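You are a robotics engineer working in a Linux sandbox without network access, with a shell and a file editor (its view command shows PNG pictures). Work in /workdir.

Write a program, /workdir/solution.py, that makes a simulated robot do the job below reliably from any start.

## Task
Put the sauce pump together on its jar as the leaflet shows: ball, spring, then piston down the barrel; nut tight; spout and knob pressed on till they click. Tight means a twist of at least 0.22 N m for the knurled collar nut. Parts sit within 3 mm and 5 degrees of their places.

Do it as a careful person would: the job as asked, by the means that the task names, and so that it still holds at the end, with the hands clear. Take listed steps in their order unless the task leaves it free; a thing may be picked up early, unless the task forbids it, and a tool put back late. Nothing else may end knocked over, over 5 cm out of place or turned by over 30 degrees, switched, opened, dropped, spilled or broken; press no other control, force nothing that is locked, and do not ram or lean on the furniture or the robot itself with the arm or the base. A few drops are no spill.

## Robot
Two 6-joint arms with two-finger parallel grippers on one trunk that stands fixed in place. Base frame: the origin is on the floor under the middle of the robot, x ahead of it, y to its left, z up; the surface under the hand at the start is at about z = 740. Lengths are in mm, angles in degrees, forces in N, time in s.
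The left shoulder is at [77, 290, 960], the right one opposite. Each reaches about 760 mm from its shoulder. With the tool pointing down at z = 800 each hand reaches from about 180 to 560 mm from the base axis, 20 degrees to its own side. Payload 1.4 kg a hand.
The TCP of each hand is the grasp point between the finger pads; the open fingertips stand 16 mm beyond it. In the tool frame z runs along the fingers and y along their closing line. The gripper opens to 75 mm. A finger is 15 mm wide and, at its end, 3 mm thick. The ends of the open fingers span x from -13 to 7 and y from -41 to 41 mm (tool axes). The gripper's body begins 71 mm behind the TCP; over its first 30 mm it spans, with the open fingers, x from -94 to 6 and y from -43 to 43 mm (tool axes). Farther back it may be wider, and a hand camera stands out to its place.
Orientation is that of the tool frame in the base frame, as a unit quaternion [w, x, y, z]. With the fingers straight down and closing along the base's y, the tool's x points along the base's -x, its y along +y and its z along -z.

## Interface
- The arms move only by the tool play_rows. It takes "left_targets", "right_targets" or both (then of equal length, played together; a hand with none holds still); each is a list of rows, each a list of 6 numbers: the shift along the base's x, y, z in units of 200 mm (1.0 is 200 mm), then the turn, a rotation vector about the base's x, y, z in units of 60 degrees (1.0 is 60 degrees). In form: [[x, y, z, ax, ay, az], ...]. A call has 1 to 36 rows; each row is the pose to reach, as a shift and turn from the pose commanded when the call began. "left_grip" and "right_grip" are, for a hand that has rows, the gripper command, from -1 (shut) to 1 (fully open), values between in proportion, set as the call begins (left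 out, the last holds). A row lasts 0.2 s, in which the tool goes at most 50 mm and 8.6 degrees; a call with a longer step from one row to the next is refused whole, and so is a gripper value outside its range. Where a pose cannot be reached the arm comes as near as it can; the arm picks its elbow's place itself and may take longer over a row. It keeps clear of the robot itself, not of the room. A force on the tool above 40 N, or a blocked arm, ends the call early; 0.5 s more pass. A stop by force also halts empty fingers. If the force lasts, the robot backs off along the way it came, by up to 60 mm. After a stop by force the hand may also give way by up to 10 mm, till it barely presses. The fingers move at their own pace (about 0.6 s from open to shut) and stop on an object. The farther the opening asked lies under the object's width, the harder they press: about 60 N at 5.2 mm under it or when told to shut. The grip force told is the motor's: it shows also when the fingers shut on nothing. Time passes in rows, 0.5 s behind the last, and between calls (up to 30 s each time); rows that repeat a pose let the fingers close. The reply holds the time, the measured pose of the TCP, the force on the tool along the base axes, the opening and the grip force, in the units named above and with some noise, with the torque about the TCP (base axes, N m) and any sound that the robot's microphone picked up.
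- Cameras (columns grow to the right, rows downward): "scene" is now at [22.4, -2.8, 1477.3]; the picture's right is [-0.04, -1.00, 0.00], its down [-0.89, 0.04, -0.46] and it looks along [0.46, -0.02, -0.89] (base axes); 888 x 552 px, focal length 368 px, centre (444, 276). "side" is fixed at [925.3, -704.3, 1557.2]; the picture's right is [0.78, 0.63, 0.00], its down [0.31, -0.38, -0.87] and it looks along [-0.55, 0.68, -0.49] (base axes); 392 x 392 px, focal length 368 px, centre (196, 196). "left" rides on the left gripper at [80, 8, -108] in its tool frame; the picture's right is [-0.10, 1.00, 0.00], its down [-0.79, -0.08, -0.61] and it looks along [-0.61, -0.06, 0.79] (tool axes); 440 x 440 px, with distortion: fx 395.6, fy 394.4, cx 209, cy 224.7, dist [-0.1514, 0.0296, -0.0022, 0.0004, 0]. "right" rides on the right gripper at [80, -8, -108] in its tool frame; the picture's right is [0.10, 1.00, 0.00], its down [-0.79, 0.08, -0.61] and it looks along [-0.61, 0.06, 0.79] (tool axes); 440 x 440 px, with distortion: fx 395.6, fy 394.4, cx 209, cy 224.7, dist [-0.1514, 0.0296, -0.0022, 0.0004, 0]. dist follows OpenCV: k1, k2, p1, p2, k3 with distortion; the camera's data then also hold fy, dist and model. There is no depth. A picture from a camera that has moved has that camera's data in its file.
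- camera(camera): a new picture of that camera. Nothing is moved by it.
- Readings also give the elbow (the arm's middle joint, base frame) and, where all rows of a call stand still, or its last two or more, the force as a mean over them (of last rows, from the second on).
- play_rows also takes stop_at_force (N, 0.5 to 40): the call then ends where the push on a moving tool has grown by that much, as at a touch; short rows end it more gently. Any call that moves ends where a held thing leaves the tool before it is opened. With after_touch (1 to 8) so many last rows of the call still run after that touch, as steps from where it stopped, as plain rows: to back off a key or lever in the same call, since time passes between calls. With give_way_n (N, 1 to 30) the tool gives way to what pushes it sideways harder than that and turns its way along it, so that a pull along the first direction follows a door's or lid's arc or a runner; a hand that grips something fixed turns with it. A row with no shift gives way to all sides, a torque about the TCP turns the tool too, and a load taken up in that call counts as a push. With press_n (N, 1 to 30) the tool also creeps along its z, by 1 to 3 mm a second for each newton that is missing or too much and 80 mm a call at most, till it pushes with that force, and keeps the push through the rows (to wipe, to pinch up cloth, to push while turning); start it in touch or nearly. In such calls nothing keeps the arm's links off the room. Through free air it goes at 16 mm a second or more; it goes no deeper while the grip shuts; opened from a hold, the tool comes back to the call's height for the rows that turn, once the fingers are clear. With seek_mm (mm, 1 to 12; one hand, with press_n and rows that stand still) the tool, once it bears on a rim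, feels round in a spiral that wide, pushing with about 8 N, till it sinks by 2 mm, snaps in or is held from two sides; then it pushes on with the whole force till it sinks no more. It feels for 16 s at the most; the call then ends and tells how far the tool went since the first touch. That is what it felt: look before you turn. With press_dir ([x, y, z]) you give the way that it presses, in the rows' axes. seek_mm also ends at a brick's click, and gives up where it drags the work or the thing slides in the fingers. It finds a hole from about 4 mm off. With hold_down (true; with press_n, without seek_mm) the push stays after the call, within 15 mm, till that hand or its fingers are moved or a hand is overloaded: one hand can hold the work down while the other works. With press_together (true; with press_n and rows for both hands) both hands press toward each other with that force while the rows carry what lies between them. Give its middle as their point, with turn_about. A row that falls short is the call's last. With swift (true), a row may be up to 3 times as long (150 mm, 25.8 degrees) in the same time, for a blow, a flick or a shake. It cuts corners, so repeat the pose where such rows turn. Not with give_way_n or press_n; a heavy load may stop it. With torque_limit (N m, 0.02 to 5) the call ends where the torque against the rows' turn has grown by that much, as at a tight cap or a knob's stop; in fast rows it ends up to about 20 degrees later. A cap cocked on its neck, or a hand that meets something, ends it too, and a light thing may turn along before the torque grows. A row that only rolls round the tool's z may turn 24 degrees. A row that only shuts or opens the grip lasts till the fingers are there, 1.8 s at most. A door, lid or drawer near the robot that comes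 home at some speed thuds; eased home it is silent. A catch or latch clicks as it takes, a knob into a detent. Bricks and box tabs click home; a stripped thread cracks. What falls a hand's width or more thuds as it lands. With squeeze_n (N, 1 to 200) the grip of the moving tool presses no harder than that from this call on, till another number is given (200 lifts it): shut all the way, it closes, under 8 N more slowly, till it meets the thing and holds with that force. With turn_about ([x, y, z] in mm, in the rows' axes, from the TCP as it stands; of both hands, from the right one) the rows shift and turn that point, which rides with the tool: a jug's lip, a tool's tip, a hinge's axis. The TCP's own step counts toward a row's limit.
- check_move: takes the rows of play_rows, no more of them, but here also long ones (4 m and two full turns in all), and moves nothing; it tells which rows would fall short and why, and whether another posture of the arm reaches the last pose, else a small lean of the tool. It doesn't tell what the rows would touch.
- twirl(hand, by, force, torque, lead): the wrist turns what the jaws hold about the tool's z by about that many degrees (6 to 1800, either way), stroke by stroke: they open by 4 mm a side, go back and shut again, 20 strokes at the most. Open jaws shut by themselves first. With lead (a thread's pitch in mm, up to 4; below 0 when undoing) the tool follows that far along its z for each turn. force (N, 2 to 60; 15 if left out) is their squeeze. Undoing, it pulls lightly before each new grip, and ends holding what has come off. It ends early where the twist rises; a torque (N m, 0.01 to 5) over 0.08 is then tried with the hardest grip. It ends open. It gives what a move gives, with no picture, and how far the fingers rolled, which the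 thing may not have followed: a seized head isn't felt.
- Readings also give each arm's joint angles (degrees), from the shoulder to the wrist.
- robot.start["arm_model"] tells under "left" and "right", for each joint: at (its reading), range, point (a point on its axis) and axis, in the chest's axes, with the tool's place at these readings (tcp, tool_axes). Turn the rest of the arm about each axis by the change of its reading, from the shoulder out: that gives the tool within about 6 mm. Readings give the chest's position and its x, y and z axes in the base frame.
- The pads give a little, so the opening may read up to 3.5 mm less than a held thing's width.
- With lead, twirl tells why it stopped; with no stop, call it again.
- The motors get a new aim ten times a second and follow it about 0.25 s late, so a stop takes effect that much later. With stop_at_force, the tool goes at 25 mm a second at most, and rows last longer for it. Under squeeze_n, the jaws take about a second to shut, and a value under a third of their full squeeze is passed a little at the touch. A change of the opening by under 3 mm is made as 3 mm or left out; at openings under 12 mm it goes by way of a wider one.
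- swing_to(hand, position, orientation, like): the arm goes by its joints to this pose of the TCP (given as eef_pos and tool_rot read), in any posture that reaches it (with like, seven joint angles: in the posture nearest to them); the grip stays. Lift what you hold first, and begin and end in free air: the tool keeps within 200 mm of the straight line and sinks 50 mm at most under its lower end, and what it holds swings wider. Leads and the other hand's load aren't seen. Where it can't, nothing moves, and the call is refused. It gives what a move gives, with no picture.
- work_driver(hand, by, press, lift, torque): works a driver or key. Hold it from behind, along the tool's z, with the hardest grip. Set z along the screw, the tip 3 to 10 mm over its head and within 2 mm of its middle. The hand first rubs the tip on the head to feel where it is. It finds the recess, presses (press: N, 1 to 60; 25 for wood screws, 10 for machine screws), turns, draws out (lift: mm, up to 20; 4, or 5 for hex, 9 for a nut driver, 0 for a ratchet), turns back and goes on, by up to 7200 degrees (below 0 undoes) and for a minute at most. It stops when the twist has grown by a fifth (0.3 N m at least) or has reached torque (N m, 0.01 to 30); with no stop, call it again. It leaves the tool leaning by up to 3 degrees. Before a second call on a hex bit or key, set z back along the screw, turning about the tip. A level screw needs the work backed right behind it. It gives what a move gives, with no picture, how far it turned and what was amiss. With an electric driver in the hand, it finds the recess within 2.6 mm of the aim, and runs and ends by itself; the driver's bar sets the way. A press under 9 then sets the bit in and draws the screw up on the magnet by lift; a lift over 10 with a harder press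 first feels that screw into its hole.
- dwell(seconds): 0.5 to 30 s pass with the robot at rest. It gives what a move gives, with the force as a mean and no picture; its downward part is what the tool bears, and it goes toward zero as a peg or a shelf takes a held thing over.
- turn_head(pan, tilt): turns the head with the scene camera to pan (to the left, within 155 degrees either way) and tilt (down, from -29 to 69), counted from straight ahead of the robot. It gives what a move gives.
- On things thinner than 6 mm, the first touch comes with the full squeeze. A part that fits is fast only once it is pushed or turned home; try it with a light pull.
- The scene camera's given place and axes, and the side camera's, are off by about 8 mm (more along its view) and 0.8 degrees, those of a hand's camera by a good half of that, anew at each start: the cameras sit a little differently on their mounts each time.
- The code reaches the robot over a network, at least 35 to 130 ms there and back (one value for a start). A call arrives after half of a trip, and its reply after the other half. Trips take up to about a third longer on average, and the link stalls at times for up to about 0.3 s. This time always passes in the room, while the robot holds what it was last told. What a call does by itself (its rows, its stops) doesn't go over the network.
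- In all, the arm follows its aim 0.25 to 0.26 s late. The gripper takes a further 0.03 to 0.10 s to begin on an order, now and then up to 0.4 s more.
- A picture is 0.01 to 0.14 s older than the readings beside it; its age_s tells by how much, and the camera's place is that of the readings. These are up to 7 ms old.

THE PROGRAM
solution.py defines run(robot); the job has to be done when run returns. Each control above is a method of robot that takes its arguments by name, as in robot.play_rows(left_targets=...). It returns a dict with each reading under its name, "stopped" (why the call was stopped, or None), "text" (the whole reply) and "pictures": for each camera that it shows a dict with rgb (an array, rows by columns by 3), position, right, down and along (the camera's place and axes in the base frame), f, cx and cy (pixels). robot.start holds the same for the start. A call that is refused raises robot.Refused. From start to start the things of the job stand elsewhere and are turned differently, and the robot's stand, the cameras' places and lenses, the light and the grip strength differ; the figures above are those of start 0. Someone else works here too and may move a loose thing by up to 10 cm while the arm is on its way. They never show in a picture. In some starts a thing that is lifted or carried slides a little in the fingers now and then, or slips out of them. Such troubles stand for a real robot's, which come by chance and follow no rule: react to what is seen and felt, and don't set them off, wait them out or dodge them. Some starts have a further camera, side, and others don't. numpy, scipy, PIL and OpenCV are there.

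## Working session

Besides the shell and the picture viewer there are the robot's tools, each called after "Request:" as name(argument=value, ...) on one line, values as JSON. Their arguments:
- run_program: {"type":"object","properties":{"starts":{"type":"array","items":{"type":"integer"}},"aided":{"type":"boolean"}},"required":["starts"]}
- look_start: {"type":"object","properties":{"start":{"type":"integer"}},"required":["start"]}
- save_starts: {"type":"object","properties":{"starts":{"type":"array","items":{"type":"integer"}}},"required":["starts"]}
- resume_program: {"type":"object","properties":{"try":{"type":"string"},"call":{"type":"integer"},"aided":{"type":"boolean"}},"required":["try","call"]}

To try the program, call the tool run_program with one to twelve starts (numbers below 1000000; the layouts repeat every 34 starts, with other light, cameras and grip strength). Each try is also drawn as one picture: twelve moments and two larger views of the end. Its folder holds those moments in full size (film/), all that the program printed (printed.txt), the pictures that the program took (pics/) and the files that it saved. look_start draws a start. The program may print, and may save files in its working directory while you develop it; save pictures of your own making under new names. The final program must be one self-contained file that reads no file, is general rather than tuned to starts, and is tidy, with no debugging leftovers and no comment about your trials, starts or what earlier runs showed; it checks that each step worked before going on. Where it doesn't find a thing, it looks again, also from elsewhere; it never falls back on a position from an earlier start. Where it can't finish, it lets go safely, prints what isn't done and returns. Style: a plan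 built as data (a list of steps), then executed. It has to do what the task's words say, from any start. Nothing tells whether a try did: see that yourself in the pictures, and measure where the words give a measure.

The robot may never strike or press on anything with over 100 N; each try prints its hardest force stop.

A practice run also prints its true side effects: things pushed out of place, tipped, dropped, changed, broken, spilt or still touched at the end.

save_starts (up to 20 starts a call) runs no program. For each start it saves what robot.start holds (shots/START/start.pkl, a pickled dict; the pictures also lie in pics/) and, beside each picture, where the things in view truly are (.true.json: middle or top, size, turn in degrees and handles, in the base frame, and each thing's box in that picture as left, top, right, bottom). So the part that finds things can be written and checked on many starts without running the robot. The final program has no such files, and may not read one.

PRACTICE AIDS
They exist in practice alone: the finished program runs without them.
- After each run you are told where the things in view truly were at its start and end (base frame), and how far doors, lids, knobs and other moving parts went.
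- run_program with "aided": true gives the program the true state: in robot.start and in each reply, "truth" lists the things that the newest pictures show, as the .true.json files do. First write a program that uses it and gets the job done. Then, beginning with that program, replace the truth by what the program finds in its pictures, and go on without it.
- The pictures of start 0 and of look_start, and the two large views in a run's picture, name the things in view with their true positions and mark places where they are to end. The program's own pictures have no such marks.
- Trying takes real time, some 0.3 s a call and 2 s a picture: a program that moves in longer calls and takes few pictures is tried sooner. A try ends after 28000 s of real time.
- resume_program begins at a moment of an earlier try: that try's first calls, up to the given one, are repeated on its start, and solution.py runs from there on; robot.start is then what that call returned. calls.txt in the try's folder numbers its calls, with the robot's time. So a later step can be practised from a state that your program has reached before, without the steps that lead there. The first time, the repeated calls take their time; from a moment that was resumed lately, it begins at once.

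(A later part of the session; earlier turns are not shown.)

```bash
cd /workdir && cat src/d_vision.py
```

```text
# ---------------------------------------------------------------- pictures

BOARD_RGB = np.array([100.0, 150.0, 100.0])
SPRING_PITCH = 6.5
CL, LO, HI, AMP = 1.0, 0.2, 0.42, 100


def sample(image, uv):
    uv = np.ascontiguousarray(uv, np.float32)
    return cv2.remap(image, uv, None, cv2.INTER_LINEAR, borderMode=cv2.BORDER_REPLICATE)


def disk(diameter):
    size = int(diameter) // 2 * 2 + 1
    return cv2.getStructuringElement(cv2.MORPH_ELLIPSE, (size, size))


def stroke(step):
    """A kernel that is a line as long as the step."""
    end = np.ceil(np.abs(step) / 2 - 0.3).astype(int) * np.sign(step).astype(int)
    size = np.abs(end).max()
    return cv2.line(np.zeros((2 * size + 1,) * 2, np.uint8), (size - end).tolist(), (size + end).tolist(), 1)


class Edges:
    """Colour gradients of an image, scaled by its brightness and less its grain."""

    def __init__(self, image):
        image = cv2.GaussianBlur(image, (0, 0), 0.7)
        self.gx = cv2.Sobel(image, cv2.CV_32F, 1, 0, scale=0.125)
        self.gy = cv2.Sobel(image, cv2.CV_32F, 0, 1, scale=0.125)
        self.level = cv2.GaussianBlur(image.mean(-1), (0, 0), 2.5) + 25
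        self.grain = 1.3 * np.median(np.sqrt(self.gx ** 2 + self.gy ** 2).mean(-1))
        self.maps = None

    def _across(self, gx, gy, nx, ny):
        return norm(gx * nx + gy * ny) - 0.6 * norm(gy * nx - gx * ny)

    def _strength(self, across, level):
        contrast = np.maximum(across - self.grain, 0) / level
        return contrast / (contrast + 0.035)

    def profiles(self, uv, normals, offsets):
        """Gradient and edge strength (0 to 1) along the normals through the points."""
        line = uv[:, None] + offsets[:, None] * normals[:, None]
        aside = normals[:, None, ::-1] * [1.5, -1.5]
        gx, gy = [sum(sample(g, line + k * aside) for k in (-1, 0, 1)) / 3 for g in (self.gx, self.gy)]
        across = self._across(gx, gy, normals[:, None, :1], normals[:, None, 1:])
        return across, self._strength(across, sample(self.level, uv[:, None]))

    def oriented(self):
        """Edge strength for eight directions of the normal."""
        if self.maps is None:
            maps = [self._across(self.gx, self.gy, np.float32(np.cos(a)), np.float32(np.sin(a)))
                    for a in np.arange(8) * np.pi / 8]
            self.maps = np.stack([cv2.GaussianBlur(self._strength(m, self.level), (0, 0), 0.8)
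                                  for m in maps])
        return self.maps


class Picture:
    """One camera picture with the maps that models are matched against."""

    def __init__(self, camera, data, gain):
        self.camera = camera
        self.rgb = np.asarray(data["rgb"], np.float32)
        self.size = np.array(self.rgb.shape[1::-1])
        self.focal = np.array([data["f"], data.get("fy", data["f"])], float)
        self.centre = np.array([data["cx"], data["cy"]], float) - 0.5
        self.lens = np.array(data.get("dist", np.zeros(5)), float)
        self.clear = np.full(self.rgb.shape[:2], 1e4, np.float32)  # depth at which the robot is
        self.edges = Edges(self.rgb)
        self.gain = self._white_balance() if gain is None else gain
        self.colours = self._colours()
        self.ground = np.maximum(self.colours["green"], self.colours["wood"])
        self.wires = {}

    def _white_balance(self):
        """Channel gains that give the green board its usual colour."""
        r, g, b = np.moveaxis(self.rgb, -1, 0)
        green = self.rgb[(g > 1.25 * r) & (g > 1.15 * b) & (g > 45)]
        if len(green) < 3000:
            return None
        green = green[green[:, 1] >= np.median(green[:, 1])]
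        return (BOARD_RGB / np.median(green, 0)).astype(np.float32)

    def _colours(self):
        rgb = cv2.GaussianBlur(self.rgb, (0, 0), 0.8) * (1 if self.gain is None else self.gain)
        r, g, b = np.moveaxis(np.log(rgb + 6), -1, 0)
        red, sallow, warm, light = r - g, g - b, r - b, rgb.max(-1)
        green = ramp(-red, 0.14, 0.28) * ramp(sallow, 0.1, 0.25) * ramp(warm, -0.4, -0.25)
        yellow = ramp(sallow - 0.6 * red, 0.42, 0.58) * ramp(red, -0.15, -0.03) * ramp(red, 0.45, 0.33)
        brown = np.maximum(ramp(red - 0.45 * sallow, 0.08, 0.2), ramp(warm, 0.7, 0.9) * ramp(red, 0.2, 0.3))
        brown *= ramp(light, 200, 160)
        wood = (ramp(warm, 0.2, 0.32) * ramp(red, -0.12, -0.04) * ramp(sallow, 0.17, 0.26)
                * (1 - yellow) * (1 - brown) * ramp(light, 60, 100))
        grey = ramp(np.abs(red), 0.28, 0.16) * ramp(np.abs(sallow - 0.15), 0.38, 0.25)
        colours = {
            "green": green,
            "wood": wood,
            "yellow": yellow * ramp(light, 45, 90),
            "blue": ramp(-warm, 0.18, 0.4),
            "brown": brown,
            "black": ramp(light, 115, 80) * (1 - green * ramp(light, 25, 45)) * (1 - brown),
            "white": grey * (1 - wood) * ramp(light, 50, 90),
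        }
        colours["steel"] = (1 - np.maximum(green, wood)) * ramp(light, 25, 50)
        colours["mirror"] = 1 - green
        return colours

    def wire(self, depth):
        """Where fine dense texture fills the picture, as a spring's coils do at this depth."""
        pitch = int(round(SPRING_PITCH * self.focal[0] / depth))
        if pitch not in self.wires:
            e = self.edges
            contrast = np.sqrt(np.sum(e.gx ** 2 + e.gy ** 2, -1)) - 2 * e.grain
            dense = ramp(contrast / e.level, 0.02, 0.09).astype(np.float32) * (self.clear > depth)
            dense = cv2.morphologyEx(dense, cv2.MORPH_CLOSE, disk(1.3 * pitch + 1))
            dense = cv2.morphologyEx(dense, cv2.MORPH_OPEN, disk(1.6 * pitch + 2))
            dense = cv2.erode(dense, disk(3))
            self.wires[pitch] = dense, Edges(np.dstack([100 + 100 * dense] * 3))
        return self.wires[pitch]

    def coils(self, step):
        """Where stripes follow each other by this step in pixels, as a spring's coils do from close by."""
        key = int(round(norm(step))), int(round(heading(step) / 4)) % 45
        if key not in self.wires:
            e, (x, y) = self.edges, unit(step).astype(np.float32)
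            across = norm(e.gx * x + e.gy * y) - 0.3 * norm(e.gy * x - e.gx * y) - e.grain
            stripes = np.sqrt(np.maximum(across, 0) / e.level).astype(np.float32)
            stripes = cv2.morphologyEx(stripes, cv2.MORPH_CLOSE, stroke(CL * step))
            stripes = cv2.morphologyEx(stripes, cv2.MORPH_OPEN, stroke(3 * step))
            stripes = cv2.morphologyEx(stripes, cv2.MORPH_OPEN, stroke(0.8 * step[::-1] * [1, -1]))
            dense = ramp(stripes, LO, HI).astype(np.float32)
            self.wires[key] = dense, Edges(np.dstack([150 + AMP * dense] * 3))
        return self.wires[key]

    def project(self, points):
        """Pixels of points given in the camera's frame."""
        xy = points[..., :2] / np.maximum(points[..., 2:], 5.0)
        r2 = np.minimum(np.sum(xy ** 2, -1, keepdims=True), 1.5)
        k1, k2, p1, p2, _ = self.lens
        bent = xy * (1 + k1 * r2 + k2 * r2 ** 2 + 2 * xy @ [[p2], [p1]]) + r2 * [p2, p1]
        return bent * self.focal + self.centre

    def ray(self, uv, rounds=5):
        """Directions, in the camera's frame, through pixels."""
        rays = np.concatenate([(uv - self.centre) / self.focal, np.ones_like(uv[..., :1])], -1)
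        for _ in range(rounds):
            rays[..., :2] += (uv - self.project(rays * 100)) / self.focal
        return rays

    def shows(self, uv, depth):
        ij = np.clip(np.rint(uv).astype(int), 0, self.size - 1)
        inside = np.all((uv >= 3) & (uv < self.size - 4), -1)
        return inside & (self.clear[ij[..., 1], ij[..., 0]] > depth)

    def block(self, corners, grow):
        """Marks what lies behind a convex piece of the robot (corners in the camera's frame)."""
        if corners[:, 2].min() < 10:
            return
        uv = self.project((corners[:, None] + corners).reshape(-1, 3) / 2)
        hull = cv2.convexHull(np.rint(np.clip(uv, -3e3, 3e3)).astype(np.int32))
        mask = cv2.fillConvexPoly(np.zeros(self.clear.shape, np.uint8), hull, 1)
        v, u = np.nonzero(cv2.polylines(mask, [hull], True, 1, 2 * grow + 1))
        planes = ConvexHull(corners).equations
        planes = planes[planes[:, 3] > 0]
        slope = self.ray(np.c_[u, v].astype(float), 2) @ planes[:, :3].T
        depth = np.max(planes[:, 3] / np.maximum(-slope, 1e-3), -1, initial=0)
        self.clear[v, u] = np.minimum(self.clear[v, u], np.minimum(depth, corners[:, 2].max()) - 1)


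class View:
    """A shape as a picture should show it, at the pose T in the camera's frame."""

    def __init__(self, picture, shape, T, others=()):
        self.picture, self.shape, self.T = picture, shape, T
        self.depth = max(place_of(T, shape.middle)[2], 40.0)
        eye = inverse(T)[:3, 3]
        spacing = min(max(4 * self.depth / picture.focal[0], shape.size / 28), shape.spacing)
        rows = np.vstack([solid.outline(eye, spacing) for solid in shape.solids])
        facing = np.sum(shape.normals * unit(eye - shape.points), -1) > 0.25
        facing = np.flatnonzero(facing)[::max(1, facing.sum() // 120)]
        points = np.vstack([rows[:, :3], shape.points[facing]])
        own = ~shape.hides(points, eye)
        seen = own & (carry(T, points)[:, 2] > 20)
        for other, other_T in others:
            relative = inverse(other_T) @ T
            some = np.flatnonzero(seen)
            seen[some] = ~other.hides(carry(relative, points[some]), place_of(relative, eye), -0.6)
        self.whole = rows[own[:len(rows)], 9].sum() + 1e-6
        self.rows, self.skin = rows[seen[:len(rows)]], facing[seen[len(rows):]]
        self.wiry, self.edges = shape.solids[0].colour == "wire", picture.edges
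        if self.wiry:
            step = np.diff(picture.project(carry(T, [shape.middle, shape.middle + SPRING_PITCH * UP])), axis=0)[0]
            self.wire, self.edges = picture.coils(step) if norm(step) > 4.5 else picture.wire(self.depth)

    def colour(self, name):
        return self.wire if name == "wire" else self.picture.colours[name]

    def lines(self, T):
        """Camera-frame points, pixels and outward pixel normals of the edges at pose T."""
        points = carry(T, self.rows[:, :3])
        uv = self.picture.project(points)
        along, outward = [self.picture.project(points + 0.2 * self.rows[:, k:k + 3] @ T[:3, :3].T) - uv
                          for k in (3, 6)]
        normals = unit(along[:, ::-1] * [1, -1])
        return points, uv, normals * np.where(np.sum(normals * outward, -1) < 0, -1, 1)[:, None]

    def share(self):
        """How much of the outline is in sight."""
        points, uv, _ = self.lines(self.T)
        return self.rows[self.picture.shows(uv, points[:, 2]), 9].sum() / self.whole

    def scores(self, shifts, T=None):
        """How well edges and colours agree (0 to 1 each) for pixel shifts of the model."""
        T, picture = self.T if T is None else T, self.picture
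        shifts = np.asarray(shifts, int)

        def mean_of(maps, layers, points, weights):
            ij = np.rint(picture.project(points)).astype(int)[None] + shifts[:, None]
            shown = picture.shows(ij, points[:, 2]) * weights
            ij = np.clip(ij, 0, picture.size - 1)
            total = (maps[layers, ij[..., 1], ij[..., 0]] * shown).sum(1)
            missing = 0.25 * (weights.sum() - shown.sum(1)) + 1
            return (total + 0.1 * missing) / (shown.sum(1) + missing)

        points, uv, normals = self.lines(T)
        step = 1 if len(shifts) == 1 else max(1, len(uv) // 110)
        layers = np.rint(heading(normals) / 22.5).astype(int) % 8
        edge = mean_of(self.edges.oriented(), layers[::step], points[::step], self.rows[::step, 9])
        if len(self.skin) == 0:
            return edge, 0 * edge
        names, layers = np.unique(self.shape.colours[self.skin], return_inverse=True)
        inner = carry(T, self.shape.points[self.skin])
        weights = np.array([COLOUR_WEIGHT.get(name, 1.0) for name in names])[layers]
        colour = mean_of(np.stack([self.colour(n) for n in names]), layers, inner, weights)
        return edge, colour

    def jacobian(self, T):
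        """Pixels along the edges' normals for each unit of a nudge to T."""
        points, uv, normals = self.lines(T)
        scaled = normals * self.picture.focal / points[:, 2:]
        pull = np.c_[scaled, -np.sum(scaled * points[:, :2], -1) / points[:, 2]]
        return np.c_[pull, np.cross(points - T[:3, 3], pull) * RAD], uv, normals


COLOUR_WEIGHT = {"steel": 0.35}


@dataclass
class Fit:
    T: np.ndarray            # the pose found, in the camera's frame
    information: np.ndarray  # what the edges tell about a nudge to it
    matched: float           # share of the edges in sight that were found
    colour: float
    surprise: float          # squared Mahalanobis distance from the expected pose
    share: float
    accepted: bool = False

    @property
    def merit(self):
        return self.matched + 0.6 * self.colour - 0.006 * self.surprise


def refine(view, T, expected, spread, widths):
    """Moves the model from T onto the nearest edges, held by the prior (expected, spread)."""
    stiffness = np.zeros((7, 7))
    stiffness[:6, :6] = np.linalg.inv(spread)
    stiffness[6, 6] = 1 / (0.8 if view.wiry else 0.3) ** 2
    swell, offsets = 0.0, np.arange(-9, 9.1, 0.5)
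    for width in widths:
        J, uv, normals = view.jacobian(T)
        J = np.c_[J, view.rows[:, 10]]
        across, strength = view.edges.profiles(uv, normals, offsets)
        left, middle, right = across[:, :-2], across[:, 1:-1], across[:, 2:]
        peak = (middle > left) & (middle >= right)
        places = offsets[1:-1] + 0.25 * (right - left) / np.maximum(2 * middle - left - right, 1e-6) * peak
        quality = peak * strength[:, 1:-1] ** 2
        base = view.rows[:, 9] * view.picture.shows(uv, carry(T, view.rows[:, :3])[:, 2])
        scale = min(1.0, 45 / max(base.sum(), 1)) / (1.0 if view.wiry else 0.55) ** 2
        off = np.r_[difference(T, expected), swell]
        step = np.zeros(7)
        for _ in range(4):
            misses = places - (J @ step + swell * J[:, 6])[:, None]
            odds = quality * np.exp(-0.5 * (misses / width) ** 2)
            found = odds.sum(1) / (odds.sum(1) + 0.04)
            miss = (odds * misses).sum(1) / (odds.sum(1) + 1e-9)
            weighted = J.T * base * found * scale
            step += np.linalg.solve(weighted @ J + stiffness, weighted @ miss - stiffness @ (off + step))
        T, swell = nudged(T, step[:6]), swell + step[6]
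    full = weighted @ J
    information = full[:6, :6] - np.outer(full[:6, 6], full[6, :6]) / (full[6, 6] + stiffness[6, 6])
    off = difference(T, expected)
    return Fit(T, information, float(base @ found / (base.sum() + 2)),
               float(view.scores([[0, 0]], T)[1][0]), float(off @ stiffness[:6, :6] @ off),
               float(base.sum() / view.whole))


def fit_shape(picture, shape, expected, spread, others=()):
    """Finds a shape near its expected pose (camera frame); None if too little is in sight."""
    view = View(picture, shape, expected, others)
    if len(view.rows) < 10:
        return None
    uv = view.lines(expected)[1]
    anchor = view.rows[np.all((uv > -30) & (uv < picture.size + 30), -1), :3]
    if len(anchor) < 10:
        return None
    # The prior splits into what shifts the whole outline and what changes its form.
    centre = place_of(expected, anchor.mean(0))
    to_pixels = np.c_[np.eye(2), -centre[:2] / centre[2]] * picture.focal[0] / centre[2]
    S = to_pixels @ np.c_[np.eye(3), -skew(centre - expected[:3, 3]) * RAD]
    shift_spread = S @ spread @ S.T
    lift = spread @ S.T @ np.linalg.inv(shift_spread)
    rest = spread - lift @ S @ spread
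    J = view.jacobian(expected)[0]
    blur = np.sqrt(np.mean(np.sum(J @ rest * J, -1)))
    sigma = np.minimum(np.sqrt(np.diag(shift_spread)), 35)
    stride = 1 if sigma.max() < 4 else 2
    shifts = np.array(list(itertools.product(
        *[stride * np.arange(-n, n + 1) for n in (3.3 * sigma / stride + 2).astype(int)])))
    unlikely = np.sum(shifts @ np.linalg.inv(shift_spread + np.eye(2)) * shifts, -1)
    shifts, unlikely = shifts[unlikely < 14], unlikely[unlikely < 14]
    values, vectors = np.linalg.eigh(rest)
    draws = np.random.RandomState(0).randn(int(np.clip(3 * (blur - 1), 0, 14)), 6)
    draws = draws * np.sqrt(np.maximum(values, 0)) @ vectors.T
    starts = []
    for draw in np.vstack([np.zeros(6), draws]):
        edge, colour = view.scores(shifts, nudged(expected, draw))
        score = edge + 0.5 * colour - 0.004 * unlikely
        for _ in range(1 if len(draws) else 2):
            best = score.argmax()
            starts.append((score[best], nudged(expected, draw + lift @ shifts[best])))
            score = np.where(norm(shifts - shifts[best]) < 4, -1, score)
    starts.sort(key=lambda start: -start[0])
    starts = [T for score, T in starts[:5] if score > starts[0][0] - 0.12]
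    widths = (3.5, 2.5, 1.6, 1.0) if blur > 1.2 else (1.6, 1.0)
    best = max((refine(view, T, expected, spread, widths) for T in starts), key=lambda fit: fit.merit)
    view = View(picture, shape, best.T, others)
    if len(view.rows) < 10:
        return None
    return refine(view, best.T, expected, spread, (1.2, 0.9, 0.8))
```

```bash
cd /workdir && cat src/j_hands.py src/k_job.py
```

```text
# ---------------------------------------------------------------- handling

HIDDEN = ("ball", "spring")  # these cannot be seen once they are in place
PRESS_FORCES = (6, 10, 14, 18, 23, 28, 34)
WATCHES = ((0.0, 32), (35.0, 45), (-35.0, 20))  # turn and pitch of the watching camera
PITCH = 3.0   # of the nut's thread
TIGHT = 0.42  # N m read at the hand; friction in the wrist is part of that


class Hands:
    """Takes parts, and keeps track of the one that is held."""

    def __init__(self, robot):
        self.rig = Rig(robot)
        self.belief, self.space = self.rig.belief, Space(self.rig)
        self.eyes, self.planner = Eyes(self.rig, self.space), Planner(self.space)
        self.scout = Scout(self.eyes)
        self.held, self.grasp = None, None
        self.watches = dict.fromkeys(PARTS, 0)
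        self.missed = {}  # where a part was believed to be when the hand's camera did not show it

    def grips(self, hand, hold):
        return -4.5 < self.rig.gap(hand) - hold.width < 3.5

    def check_still_there(self, name, hand):
        """Fails if the hand's camera should show the part and does not, unless that was so before."""
        fit, place = self.eyes.look(hand).get(name), self.scout.middle(name)
        if fit and not fit.accepted:
            self.belief.loosen(name, spread_of(2, 1, 1.5, 3 if SHAPES[name].turns or name in LYING else 0))
            fit = self.eyes.track(self.eyes.picture, [name], 0.48).get(name)
        if fit and not fit.accepted and norm(place - self.missed.get(name, 0)) > 4:
            self.missed[name] = place
            self.eyes.sure.discard(name)
            raise Failed(f"the {name} is not where it was")
        self.scout.lay_flat(name)

    def pick(self, name, grasp, lift):
        rig, belief, hand, hold = self.rig, self.belief, grasp.hand, grasp.hold

        def tool_at(height):
            return shifted(belief.where(name) @ grasp.ready, height * UP)

        self.space.reach(hand, [tool_at(APPROACH[-1]), tool_at(0)])
        rig.set_gap(hand, grasp.opening, 200)
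        belief.loosen(name, spread_of(0.8, 0, 0, 1.0 if SHAPES[name].turns else 0))
        self.check_still_there(name, hand)
        rig.go(hand, rig.line(hand, tool_at(16)), 20)
        self.check_still_there(name, hand)
        rig.settle(hand, tool_at(0), 0.8)
        note("at grasp", name, difference(belief.tool(hand), tool_at(0)))
        rig.set_gap(hand, 0, hold.squeeze)
        note("gap", rig.gap(hand), rig.squeeze(hand))
        if not self.grips(hand, hold):
            self.eyes.sure.discard(name)
            raise Failed(f"the fingers did not close on the {name}")
        T = inverse(belief.tool(hand)) @ belief.where(name)
        R = turn_onto(T[:3, 2], unit(T[:3, 2] * [1, 0, 1])) @ T[:3, :3]
        belief.put(name, pose(R, place_of(T, hold.middle) * [1, 0, 1] - R @ hold.middle),
                   np.diag(np.square([0.5, 0.2, 0.5, 0.5, 0.5, 0.5])), hand)
        self.held, self.grasp = name, grasp
        rig.rise(hand, lift)
        self.look_at_load([hand], 0.7 + abs(grasp.swing) / 15)

    def loosen_grip(self, amount):
        """Allows for the held part having slid and swung between the pads."""
        T, hold = self.belief.value[self.held], self.grasp.hold
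        lever = moved_to(place_of(T, hold.middle), T[:3, 3])
        slide = lever @ np.diag(np.square([1.0, 0.08, 1.0, 0.2, 2.2, 0.2])) @ lever.T
        spin = np.r_[0, 0, 0, T[:3, 2]] * (1.2 if SHAPES[self.held].turns else 0.1)
        self.belief.loosen(self.held, amount ** 2 * (slide + np.outer(spin, spin)))

    def follow_load(self, picture):
        """Matches the held part; it counts as having slid only if that explains the picture far better."""
        name, before = self.held, self.belief.P.copy()
        stayed = self.eyes.agreement(picture, name)
        self.loosen_grip(4)
        slid = self.eyes.agreement(picture, name)
        if slid < max(0.7, stayed + (0.2 if name == "spring" else 0.08)):
            self.belief.P = before
        note("load", picture.camera, stayed, slid)
        self.eyes.track(picture, [name], 0.6)

    def look_at_load(self, cameras, slack):
        """Measures how the part sits in the hand, and lists what else was seen."""
        name, seen = self.held, set()
        if not self.grips(self.grasp.hand, self.grasp.hold):
            raise Failed(f"the {name} has slipped out")
        self.loosen_grip(slack)
        for camera in cameras:
            seen.update(thing for thing, fit in self.eyes.look(camera, without=name).items() if fit.accepted)
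            if name != "ball":
                self.follow_load(self.eyes.picture)
        note("in hand", difference(self.belief.value[name], inverse(self.grasp.T)), self.rig.gap(self.grasp.hand))
        return seen

    def let_go(self, hand, gap, holder=None):
        """Opens the fingers; a part that they held is taken to stay about where it is."""
        name, self.held = self.held, None
        self.belief.place(name, self.belief.where(name), spread_of(1, 2.5, 1.5, 1.5), like=name, holder=holder)
        self.rig.set_gap(hand, gap, 200)

    def free_hands(self):
        """After a mishap: an empty hand opens, and both go up into free air."""
        if self.held and not self.grips(self.grasp.hand, self.grasp.hold):
            name = self.held
            self.let_go(self.grasp.hand, self.grasp.opening)
            self.eyes.sure.discard(name)
        for hand in BASES:
            if not self.space.load(hand):
                self.rig.set_gap(hand, self.rig.opening[hand], 200)
            for _ in range(4):
                clouds = gripper_clouds(self.rig.gap(hand)) + self.space.load(hand)
                if self.space.clearance(hand, self.belief.links[hand][None], clouds, self.space.obstacles(hand)) > 10:
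                    break
                self.rig.rise(hand, 30)


class Fitting:
    """The held part on its way into a seat."""

    def __init__(self, hands, seat):
        self.hands, self.seat = hands, seat
        self.rig, self.belief, self.planner = hands.rig, hands.belief, hands.planner
        self.name, self.hand, self.hold = hands.held, hands.grasp.hand, hands.grasp.hold
        held = replace(hands.grasp, T=inverse(self.belief.value[self.name]))
        _, self.spin, self.drop = self.planner.best_put(self.name, held, seat)
        self.cameras = [self.hand]

    def tool_at(self, height):
        """The tool's pose that holds the part so high over its seat."""
        seat = self.seat
        T = self.planner.seat_pose(seat) @ pose(p=height * seat.T[2, :3])
        if seat.guide:
            tip = place_of(self.belief.where(seat.guide), SHAPES[seat.guide].points[:, 2].max() * UP)
            aside = place_of(inverse(T), tip) * [1, 1, 0]
            T = T @ pose(p=aside * ramp(height, 0.1 * seat.mouth, 0.8 * seat.mouth))
        return spun(T, self.spin, inverse(self.belief.value[self.name]))

    def in_seat(self):
        """The part's pose as seen from its seat."""
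        return inverse(self.planner.seat_pose(self.seat)) @ self.belief.where(self.name)

    def height(self):
        return self.in_seat()[:3, 3] @ self.seat.T[2, :3]

    def off(self):
        X = self.in_seat()
        return np.r_[X[:3, 3], X[:2, 2] / RAD, heading(X[:3, 0])]

    def motors_at(self, height):
        return self.belief.motors_for(self.hand, self.tool_at(height))[0]

    def shoulder_stroke(self, depth):
        """The turn of the shoulder that lowers the part by depth; the other joints stay stuck."""
        reach = norm((self.planner.seat_pose(self.seat)[:3, 3] - BASES[self.hand])[:2]) - SHOULDER[0]
        return np.array([0, depth / reach / RAD, 0, 0, 0, 0])

    def watch(self):
        """Brings the other hand's camera to see the seat from the side, each time in another way."""
        belief, other, eyes = self.belief, OTHER[self.hand], self.hands.eyes
        tools = np.array([self.tool_at(self.seat.mouth + 28), self.tool_at(self.drop)])
        point = place_of(self.planner.seat_pose(self.seat), (self.seat.mouth + 8) * UP)
        turn, pitch = WATCHES[self.hands.watches[self.name] % len(WATCHES)]
        self.hands.watches[self.name] += 1
        sight = about(2, turn) @ tools[0, :3, :3] @ belief.value[self.hand][:3, 2]
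        goals = eyes.viewpoints(other, point, 170, 330, 40, list(belief.motors_for(self.hand, tools)[0]), sight, pitch)
        self.cameras = [self.hand, other if self.hands.space.travel_to_any(other, goals) else "scene"]

    def approach(self):
        mouth = self.seat.mouth
        over = mouth + (28 if self.belief.motors_for(self.hand, self.tool_at(mouth + 28))[1] > 3 else 14)
        self.hands.space.reach(self.hand, [self.tool_at(over), self.tool_at(self.drop)])
        if self.seat.holder:
            self.watch()
        self.look(0.5)

    def look(self, slack):
        """Measures part and seat anew, and fails if the jar is not where it was."""
        seen = self.hands.look_at_load(self.cameras, slack)
        stack = {"jar", "lid", self.seat.holder, self.seat.guide} - {self.name}
        if self.seat.holder and not stack & seen and not self.hands.eyes.sees(self.hands.eyes.look("scene"), "jar"):
            self.hands.eyes.sure.discard("jar")
            raise Failed("the jar is not where it was")

    def align(self):
        """Brings the part, by eye, to just over the mouth."""
        belief, hand = self.belief, self.hand
        for rounds in range(4):
            aim = belief.arm_at(hand, self.motors_at(self.seat.mouth) - self.shoulder_stroke(5))[2]
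            miss = difference(belief.where(self.name), aim @ belief.value[self.name])
            note("miss", miss)
            if rounds and norm(miss[:2]) < 0.55 + 0.2 * rounds and abs(miss[2]) < 2 and norm(miss[3:]) < 2.5:
                return
            self.rig.settle(hand, aim, 0.5, belief.value[self.name][:3, 3])
            self.look(0.15)

    def sinks_to(self, height, wiggles):
        """Whether the part gets down to this height, if need be with wiggling under a light push."""
        for size in wiggles:
            if self.height() > height:
                point = self.belief.where(self.name)[:3, 3]
                motors = self.rig.pushing(self.hand, self.rig.commanded(self.hand), point, 1.0)
                self.rig.play(self.hand, self.rig.shake(motors, size))
                note("wiggle", self.off(), self.rig.force(self.hand))
        return self.height() <= height

    def enter(self):
        """Lowers the part through the mouth; tells whether it went in."""
        way = self.seat.mouth - self.drop
        aim, stroke = self.rig.commanded(self.hand), self.shoulder_stroke(5 + min(way + 3, 11))
        self.rig.play(self.hand, [aim + share * stroke for share in (0.2, 0.4, 0.6, 0.8, 1, 1)])
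        note("entry", self.off(), self.rig.force(self.hand), "drop", self.drop)
        return self.sinks_to(self.seat.mouth - min(3.0, way - 3), (0.5, 0.9))

    def lower(self, spare):
        """Goes on down to where the fingers let go; tells whether the part gets there."""
        if self.height() > self.drop + 1:
            self.rig.go(self.hand, self.rig.line(self.hand, self.tool_at(self.drop - 2)), 8)
            note("down", self.off(), self.rig.force(self.hand))
        return self.sinks_to(self.drop + spare, (0.4, 0.7, 0.9))

    def insert(self, spare=2.5):
        self.approach()
        for _ in range(3):
            self.align()
            if self.enter() and self.lower(spare):
                return
            self.rig.go(self.hand, self.rig.line(self.hand, self.tool_at(self.seat.mouth + 14)), 10)
            self.belief.loosen(self.seat.guide or self.seat.holder, spread_of(1.2, 0.3, 0.5, 0.3))
            self.watch()
            self.look(2.0)
        raise Failed(f"the {self.name} did not go into its place")

    def press_till_click(self, heard_before):
        """Presses the part down harder and harder; tells whether it has clicked home."""
        rig, hand = self.rig, self.hand
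        rest, point = self.motors_at(self.height()), self.belief.where(self.name)[:3, 3] + 12 * UP

        def clicked():
            return any("snap" in sound or "click" in sound for sound in rig.sounds[heard_before:])

        for force in PRESS_FORCES:
            if not clicked():
                rig.go(hand, [rig.pushing(hand, rest, point, force)], 10, hold=2)
                note("press", force, self.off(), rig.force(hand))
        rig.go(hand, [self.motors_at(0.5) if clicked() else rest], 10, hold=2)
        note("pressed", self.off(), rig.force(hand))
        return clicked()

    def set_down(self):
        """Stands or lays the part on the board."""
        self.approach()
        self.rig.settle(self.hand, self.tool_at(self.drop + 5), 1.0)
        self.look(0.5)
        self.rig.go(self.hand, self.rig.line(self.hand, self.tool_at(self.drop - 2)), 4)
        note("set down", self.off(), self.rig.force(self.hand))
        self.sinks_to(self.drop + 2, (0.3,))

    def release(self):
        """Lets go and draws back; the part is expected in its seat."""
        seat, belief = self.seat, self.belief
        X = pose(about(2, heading(self.in_seat()[:3, 0])))
        self.hands.let_go(self.hand, min(self.hold.width + 13, OPEN))
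        belief.place(self.name, self.planner.seat_pose(seat) @ X, spread_of(1, 2, 1.2, 2), seat.holder, seat.holder)
        self.rig.rise(self.hand, 24)

    def verify(self):
        """Fails unless a camera shows the part in its seat."""
        name, eyes, scout = self.name, self.hands.eyes, self.hands.scout
        seen = [eyes.sees(eyes.look(camera), name) for camera in self.cameras]
        for pitch in (35, 50):
            if not any(seen):
                self.belief.loosen(name, spread_of(2, 5, 5, 4))
                eyes.sure.discard(name)
                picture = scout.look_at(scout.middle(name), 190, 330, 40, pitch=pitch,
                                        apart=self.belief.where(eyes.picture.camera)[:3, 2])
                seen.append(picture is not None and eyes.sees(eyes.track(picture, [name], 0.62), name))
        if not any(seen):
            raise Failed(f"the {name} is not to be seen in its place")
        eyes.sure.add(name)
        X = self.in_seat()
        note("seated", name, self.off())
        if norm(X[:2, 3]) > 3 or abs(X[2, 3]) > 2.8 or tilt_of(X) > 5:
            raise Failed(f"the {name} does not sit in its place")
        H = self.belief.relative(name, self.seat.holder)[1][:5]
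        self.belief.insist(H, np.r_[-X[:3, 3], rotvec(turn_onto(X[:3, 2], UP))[:2]], [0.5, 0.5, 0.6, 0.8, 0.8])


class Screwing:
    """A nut being turned down its thread. The light grip slips before the thread can strip."""

    def __init__(self, hands, name, seat):
        self.hands, self.name, self.seat = hands, name, seat
        self.rig, self.belief, self.planner = hands.rig, hands.belief, hands.planner
        self.grasp, self.spins = self.planner.strokes(name, max(self.height(), 0))
        self.hand, self.span = self.grasp.hand, self.spins[0] - self.spins[-1]
        self.at, self.squeeze = len(self.spins) // 2, self.grasp.hold.squeeze
        note("== strokes", self.hand, "lean", angle_between(self.grasp.T[:3, 2], -UP), self.span, "height", self.height())

    def height(self):
        return (inverse(self.planner.seat_pose(self.seat)) @ self.belief.where(self.name))[2, 3]

    def tools(self, sinking):
        """The tool's poses along a stroke that begins at the nut's present height."""
        heights = np.maximum(self.height() - sinking * (self.spins[0] - self.spins) / 360 * PITCH, 0)
        centre = self.planner.seat_pose(self.seat)[:3, 3]
        return shifted(spun(pose(p=centre), self.spins, self.grasp.T), np.outer(heights - 0.5, UP))

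    def approach(self):
        self.hands.space.park(OTHER[self.hand])
        self.rig.set_gap(self.hand, OPEN, 200)
        self.hands.space.reach(self.hand, [shifted(self.tools(False)[self.at], 14 * UP)])
        self.hands.eyes.look(self.hand)

    def stroke(self):
        """Takes the nut and turns it as far as the wrist goes; gives the greatest twist felt."""
        rig, belief, hand = self.rig, self.belief, self.hand
        back = belief.motors_for(hand, self.tools(False)[self.at::-1])[0]
        rig.settle(hand, self.tools(False)[0], 1.5, by_way_of=back)
        rig.set_gap(hand, 0, self.squeeze)
        if not self.hands.grips(hand, self.grasp.hold):
            raise Failed(f"the fingers did not close on the {self.name}")
        path, twists, self.at = belief.motors_for(hand, self.tools(True))[0], [0.0], 0
        free = np.sum(self.spins[0] - self.spins < (self.height() - 0.55) / PITCH * 360)
        while self.at < len(path) - 1 and twists[-1] < TIGHT and np.sum(np.array(twists) > 0.2) < 3:
            end = max(self.at + 1, free - 1)
            rig.go(hand, path[self.at + 1:end + 1])
            twists.append(rig.twist(hand))
            self.at = end
        note("stroke", self.height(), np.array(twists) * 100, rig.gap(hand), rig.squeeze(hand), rig.force(hand))
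        twist = max(twists)
        if twist > 0.2 or rig.squeeze(hand) < 11:
            self.squeeze = min(self.squeeze + 4, 36)
        rig.set_gap(hand, OPEN, 200)
        sunk = np.clip((self.spins[0] - self.spins[self.at]) / 360 * PITCH, 0, max(self.height(), 0))
        belief.value[self.name] = shifted(belief.value[self.name], -sunk * UP)
        belief.loosen(self.name, spread_of(0.1, 0.5, 0.3, 0))
        self.hands.eyes.look(hand)
        return twist


# ---------------------------------------------------------------- the job

ATTEMPTS = 7


@dataclass(frozen=True)
class Step:
    text: str
    action: object
    part: str = None
    seat: Seat = None


class Job(Hands):
    """The actions that the plan's steps name. Each may be called again after it has failed."""

    def __init__(self, robot):
        super().__init__(robot)
        self.fitted = {}

    def find_parts(self, step):
        if "jar" in self.eyes.sure and abs(self.scout.label) > 0.1:
            self.scout.review(PARTS)
        else:
            self.scout.survey()

    def fetch(self, name, seat):
        """Gets a part into a hand that can put it into its seat, setting it down between if need be."""
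        for _ in range(5):
            stop = seat
            self.scout.review([part for part in PARTS if part not in self.fitted and not self.held])
            if self.held is None:
                grasp, stop = self.planner.next_move(name, seat)
                note("==", name, grasp.hand, grasp.cost, "lean", angle_between(grasp.T[:3, 2], -UP), "w", grasp.hold.width, "to", stop.holder)
                X = inverse(self.planner.seat_pose(seat)) @ self.belief.where(name)
                inside = norm(X[:2, 3]) < 20 and X[2, 3] > -10
                self.pick(name, grasp, max(APPROACH[-1], inside * (seat.mouth + 14 - X[2, 3])))
            stop = self.planner.next_stop(name, self.grasp, seat, stop)
            if stop is seat:
                for part in self.fitted:
                    self.belief.loosen(part, spread_of(0.25, 0.05, 0.3, 0.2))
                return Fitting(self, seat)
            self.put_aside(stop)
        raise Failed(f"the {name} cannot be taken in a way that suits its place")

    def put_aside(self, stop):
        fitting = Fitting(self, stop)
        fitting.set_down()
        fitting.release()
        self.scout.recheck(fitting.name, fitting.hand)

    def put_in(self, step):
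        fitting = self.fetch(step.part, step.seat)
        fitting.insert()
        fitting.release()
        if step.part in HIDDEN:
            self.scout.lose(step.part)
        else:
            fitting.verify()
        self.fitted[step.part] = step.seat

    def press_on(self, step):
        fitting = self.fetch(step.part, step.seat)
        heard_before = len(self.rig.sounds)
        fitting.insert(spare=4.5)
        if not fitting.press_till_click(heard_before):
            raise Failed(f"the {step.part} did not click")
        fitting.release()
        self.fitted[step.part] = step.seat
        try:
            fitting.verify()
        except Failed as why:
            print(f"the {step.part} has clicked, though {why}")
            self.eyes.sure.add(step.part)

    def screw_tight(self, step):
        screwing = Screwing(self, step.part, step.seat)
        screwing.approach()
        for _ in range(int(1700 / screwing.span) + 2):
            if screwing.stroke() > TIGHT:
                break
        else:
            raise Failed(f"the {step.part} did not come tight")
        self.rig.rise(screwing.hand, 24)
        note("tight", screwing.height())
        if screwing.height() > 2.5:
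            raise Failed(f"the {step.part} has jammed before its end")
        self.fitted[step.part] = step.seat

    def clear_hands(self, step):
        for hand in BASES:
            self.space.park(hand)

    def give_up(self):
        """Puts down what is held, if that can be done, and takes the hands away."""
        for action in (self.free_hands, self.put_down_anywhere, lambda: self.clear_hands(None)):
            try:
                action()
            except Failed as why:
                print(f"while stopping: {why}")

    def put_down_anywhere(self):
        if self.held:
            self.put_aside(self.planner.next_stop(self.held, self.grasp, None, None))


def seat(holder, z, mouth=0.0, **details):
    return Seat(holder, pose(p=z * UP), mouth, **details)


PLAN = [
    Step("find the parts", Job.find_parts),
    Step("lay the lid on the jar", Job.put_in, "lid", seat("jar", 112, 8, spins=(0, 180))),
    Step("hang the barrel in the lid", Job.put_in, "barrel", seat("lid", -68, 100)),
    Step("put the ball down the barrel", Job.put_in, "ball", seat("barrel", 3.5, 106.5, least_drop=104)),
    Step("put the spring down the barrel", Job.put_in, "spring", seat("barrel", 24, 86, least_drop=44)),
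    Step("put the piston down the barrel", Job.put_in, "piston", seat("barrel", 88, 22)),
    Step("slide the bush down the rod", Job.put_in, "bush", seat("barrel", 103.8, 71, guide="piston")),
    Step("set the nut on the lid's neck", Job.put_in, "nut", seat("lid", 29.5, 77.5, guide="piston")),
    Step("screw the nut tight", Job.screw_tight, "nut", seat("lid", 20.5)),
    Step("press the spout on, over the label", Job.press_on, "spout",
         seat("piston", 72.8, 14.2, spins=(0,), facing="jar")),
    Step("press the knob on", Job.press_on, "knob", seat("spout", 27.9, 8)),
    Step("take the hands away", Job.clear_hands),
]


def carry_out(job, step):
    """Tries a step until it works; tells whether it did."""
    for attempt in range(ATTEMPTS):
        try:
            if attempt:
                job.free_hands()
            step.action(job, step)
            return True
        except Failed as why:
            print(f"{step.text}: {why}")
    return False


def run(robot):
    job = Job(robot)
    for number, step in enumerate(PLAN):
        if not carry_out(job, step):
            job.give_up()
            print("not done: " + "; ".join(left.text for left in PLAN[number:]))
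            return
    print("The pump is together.")
```

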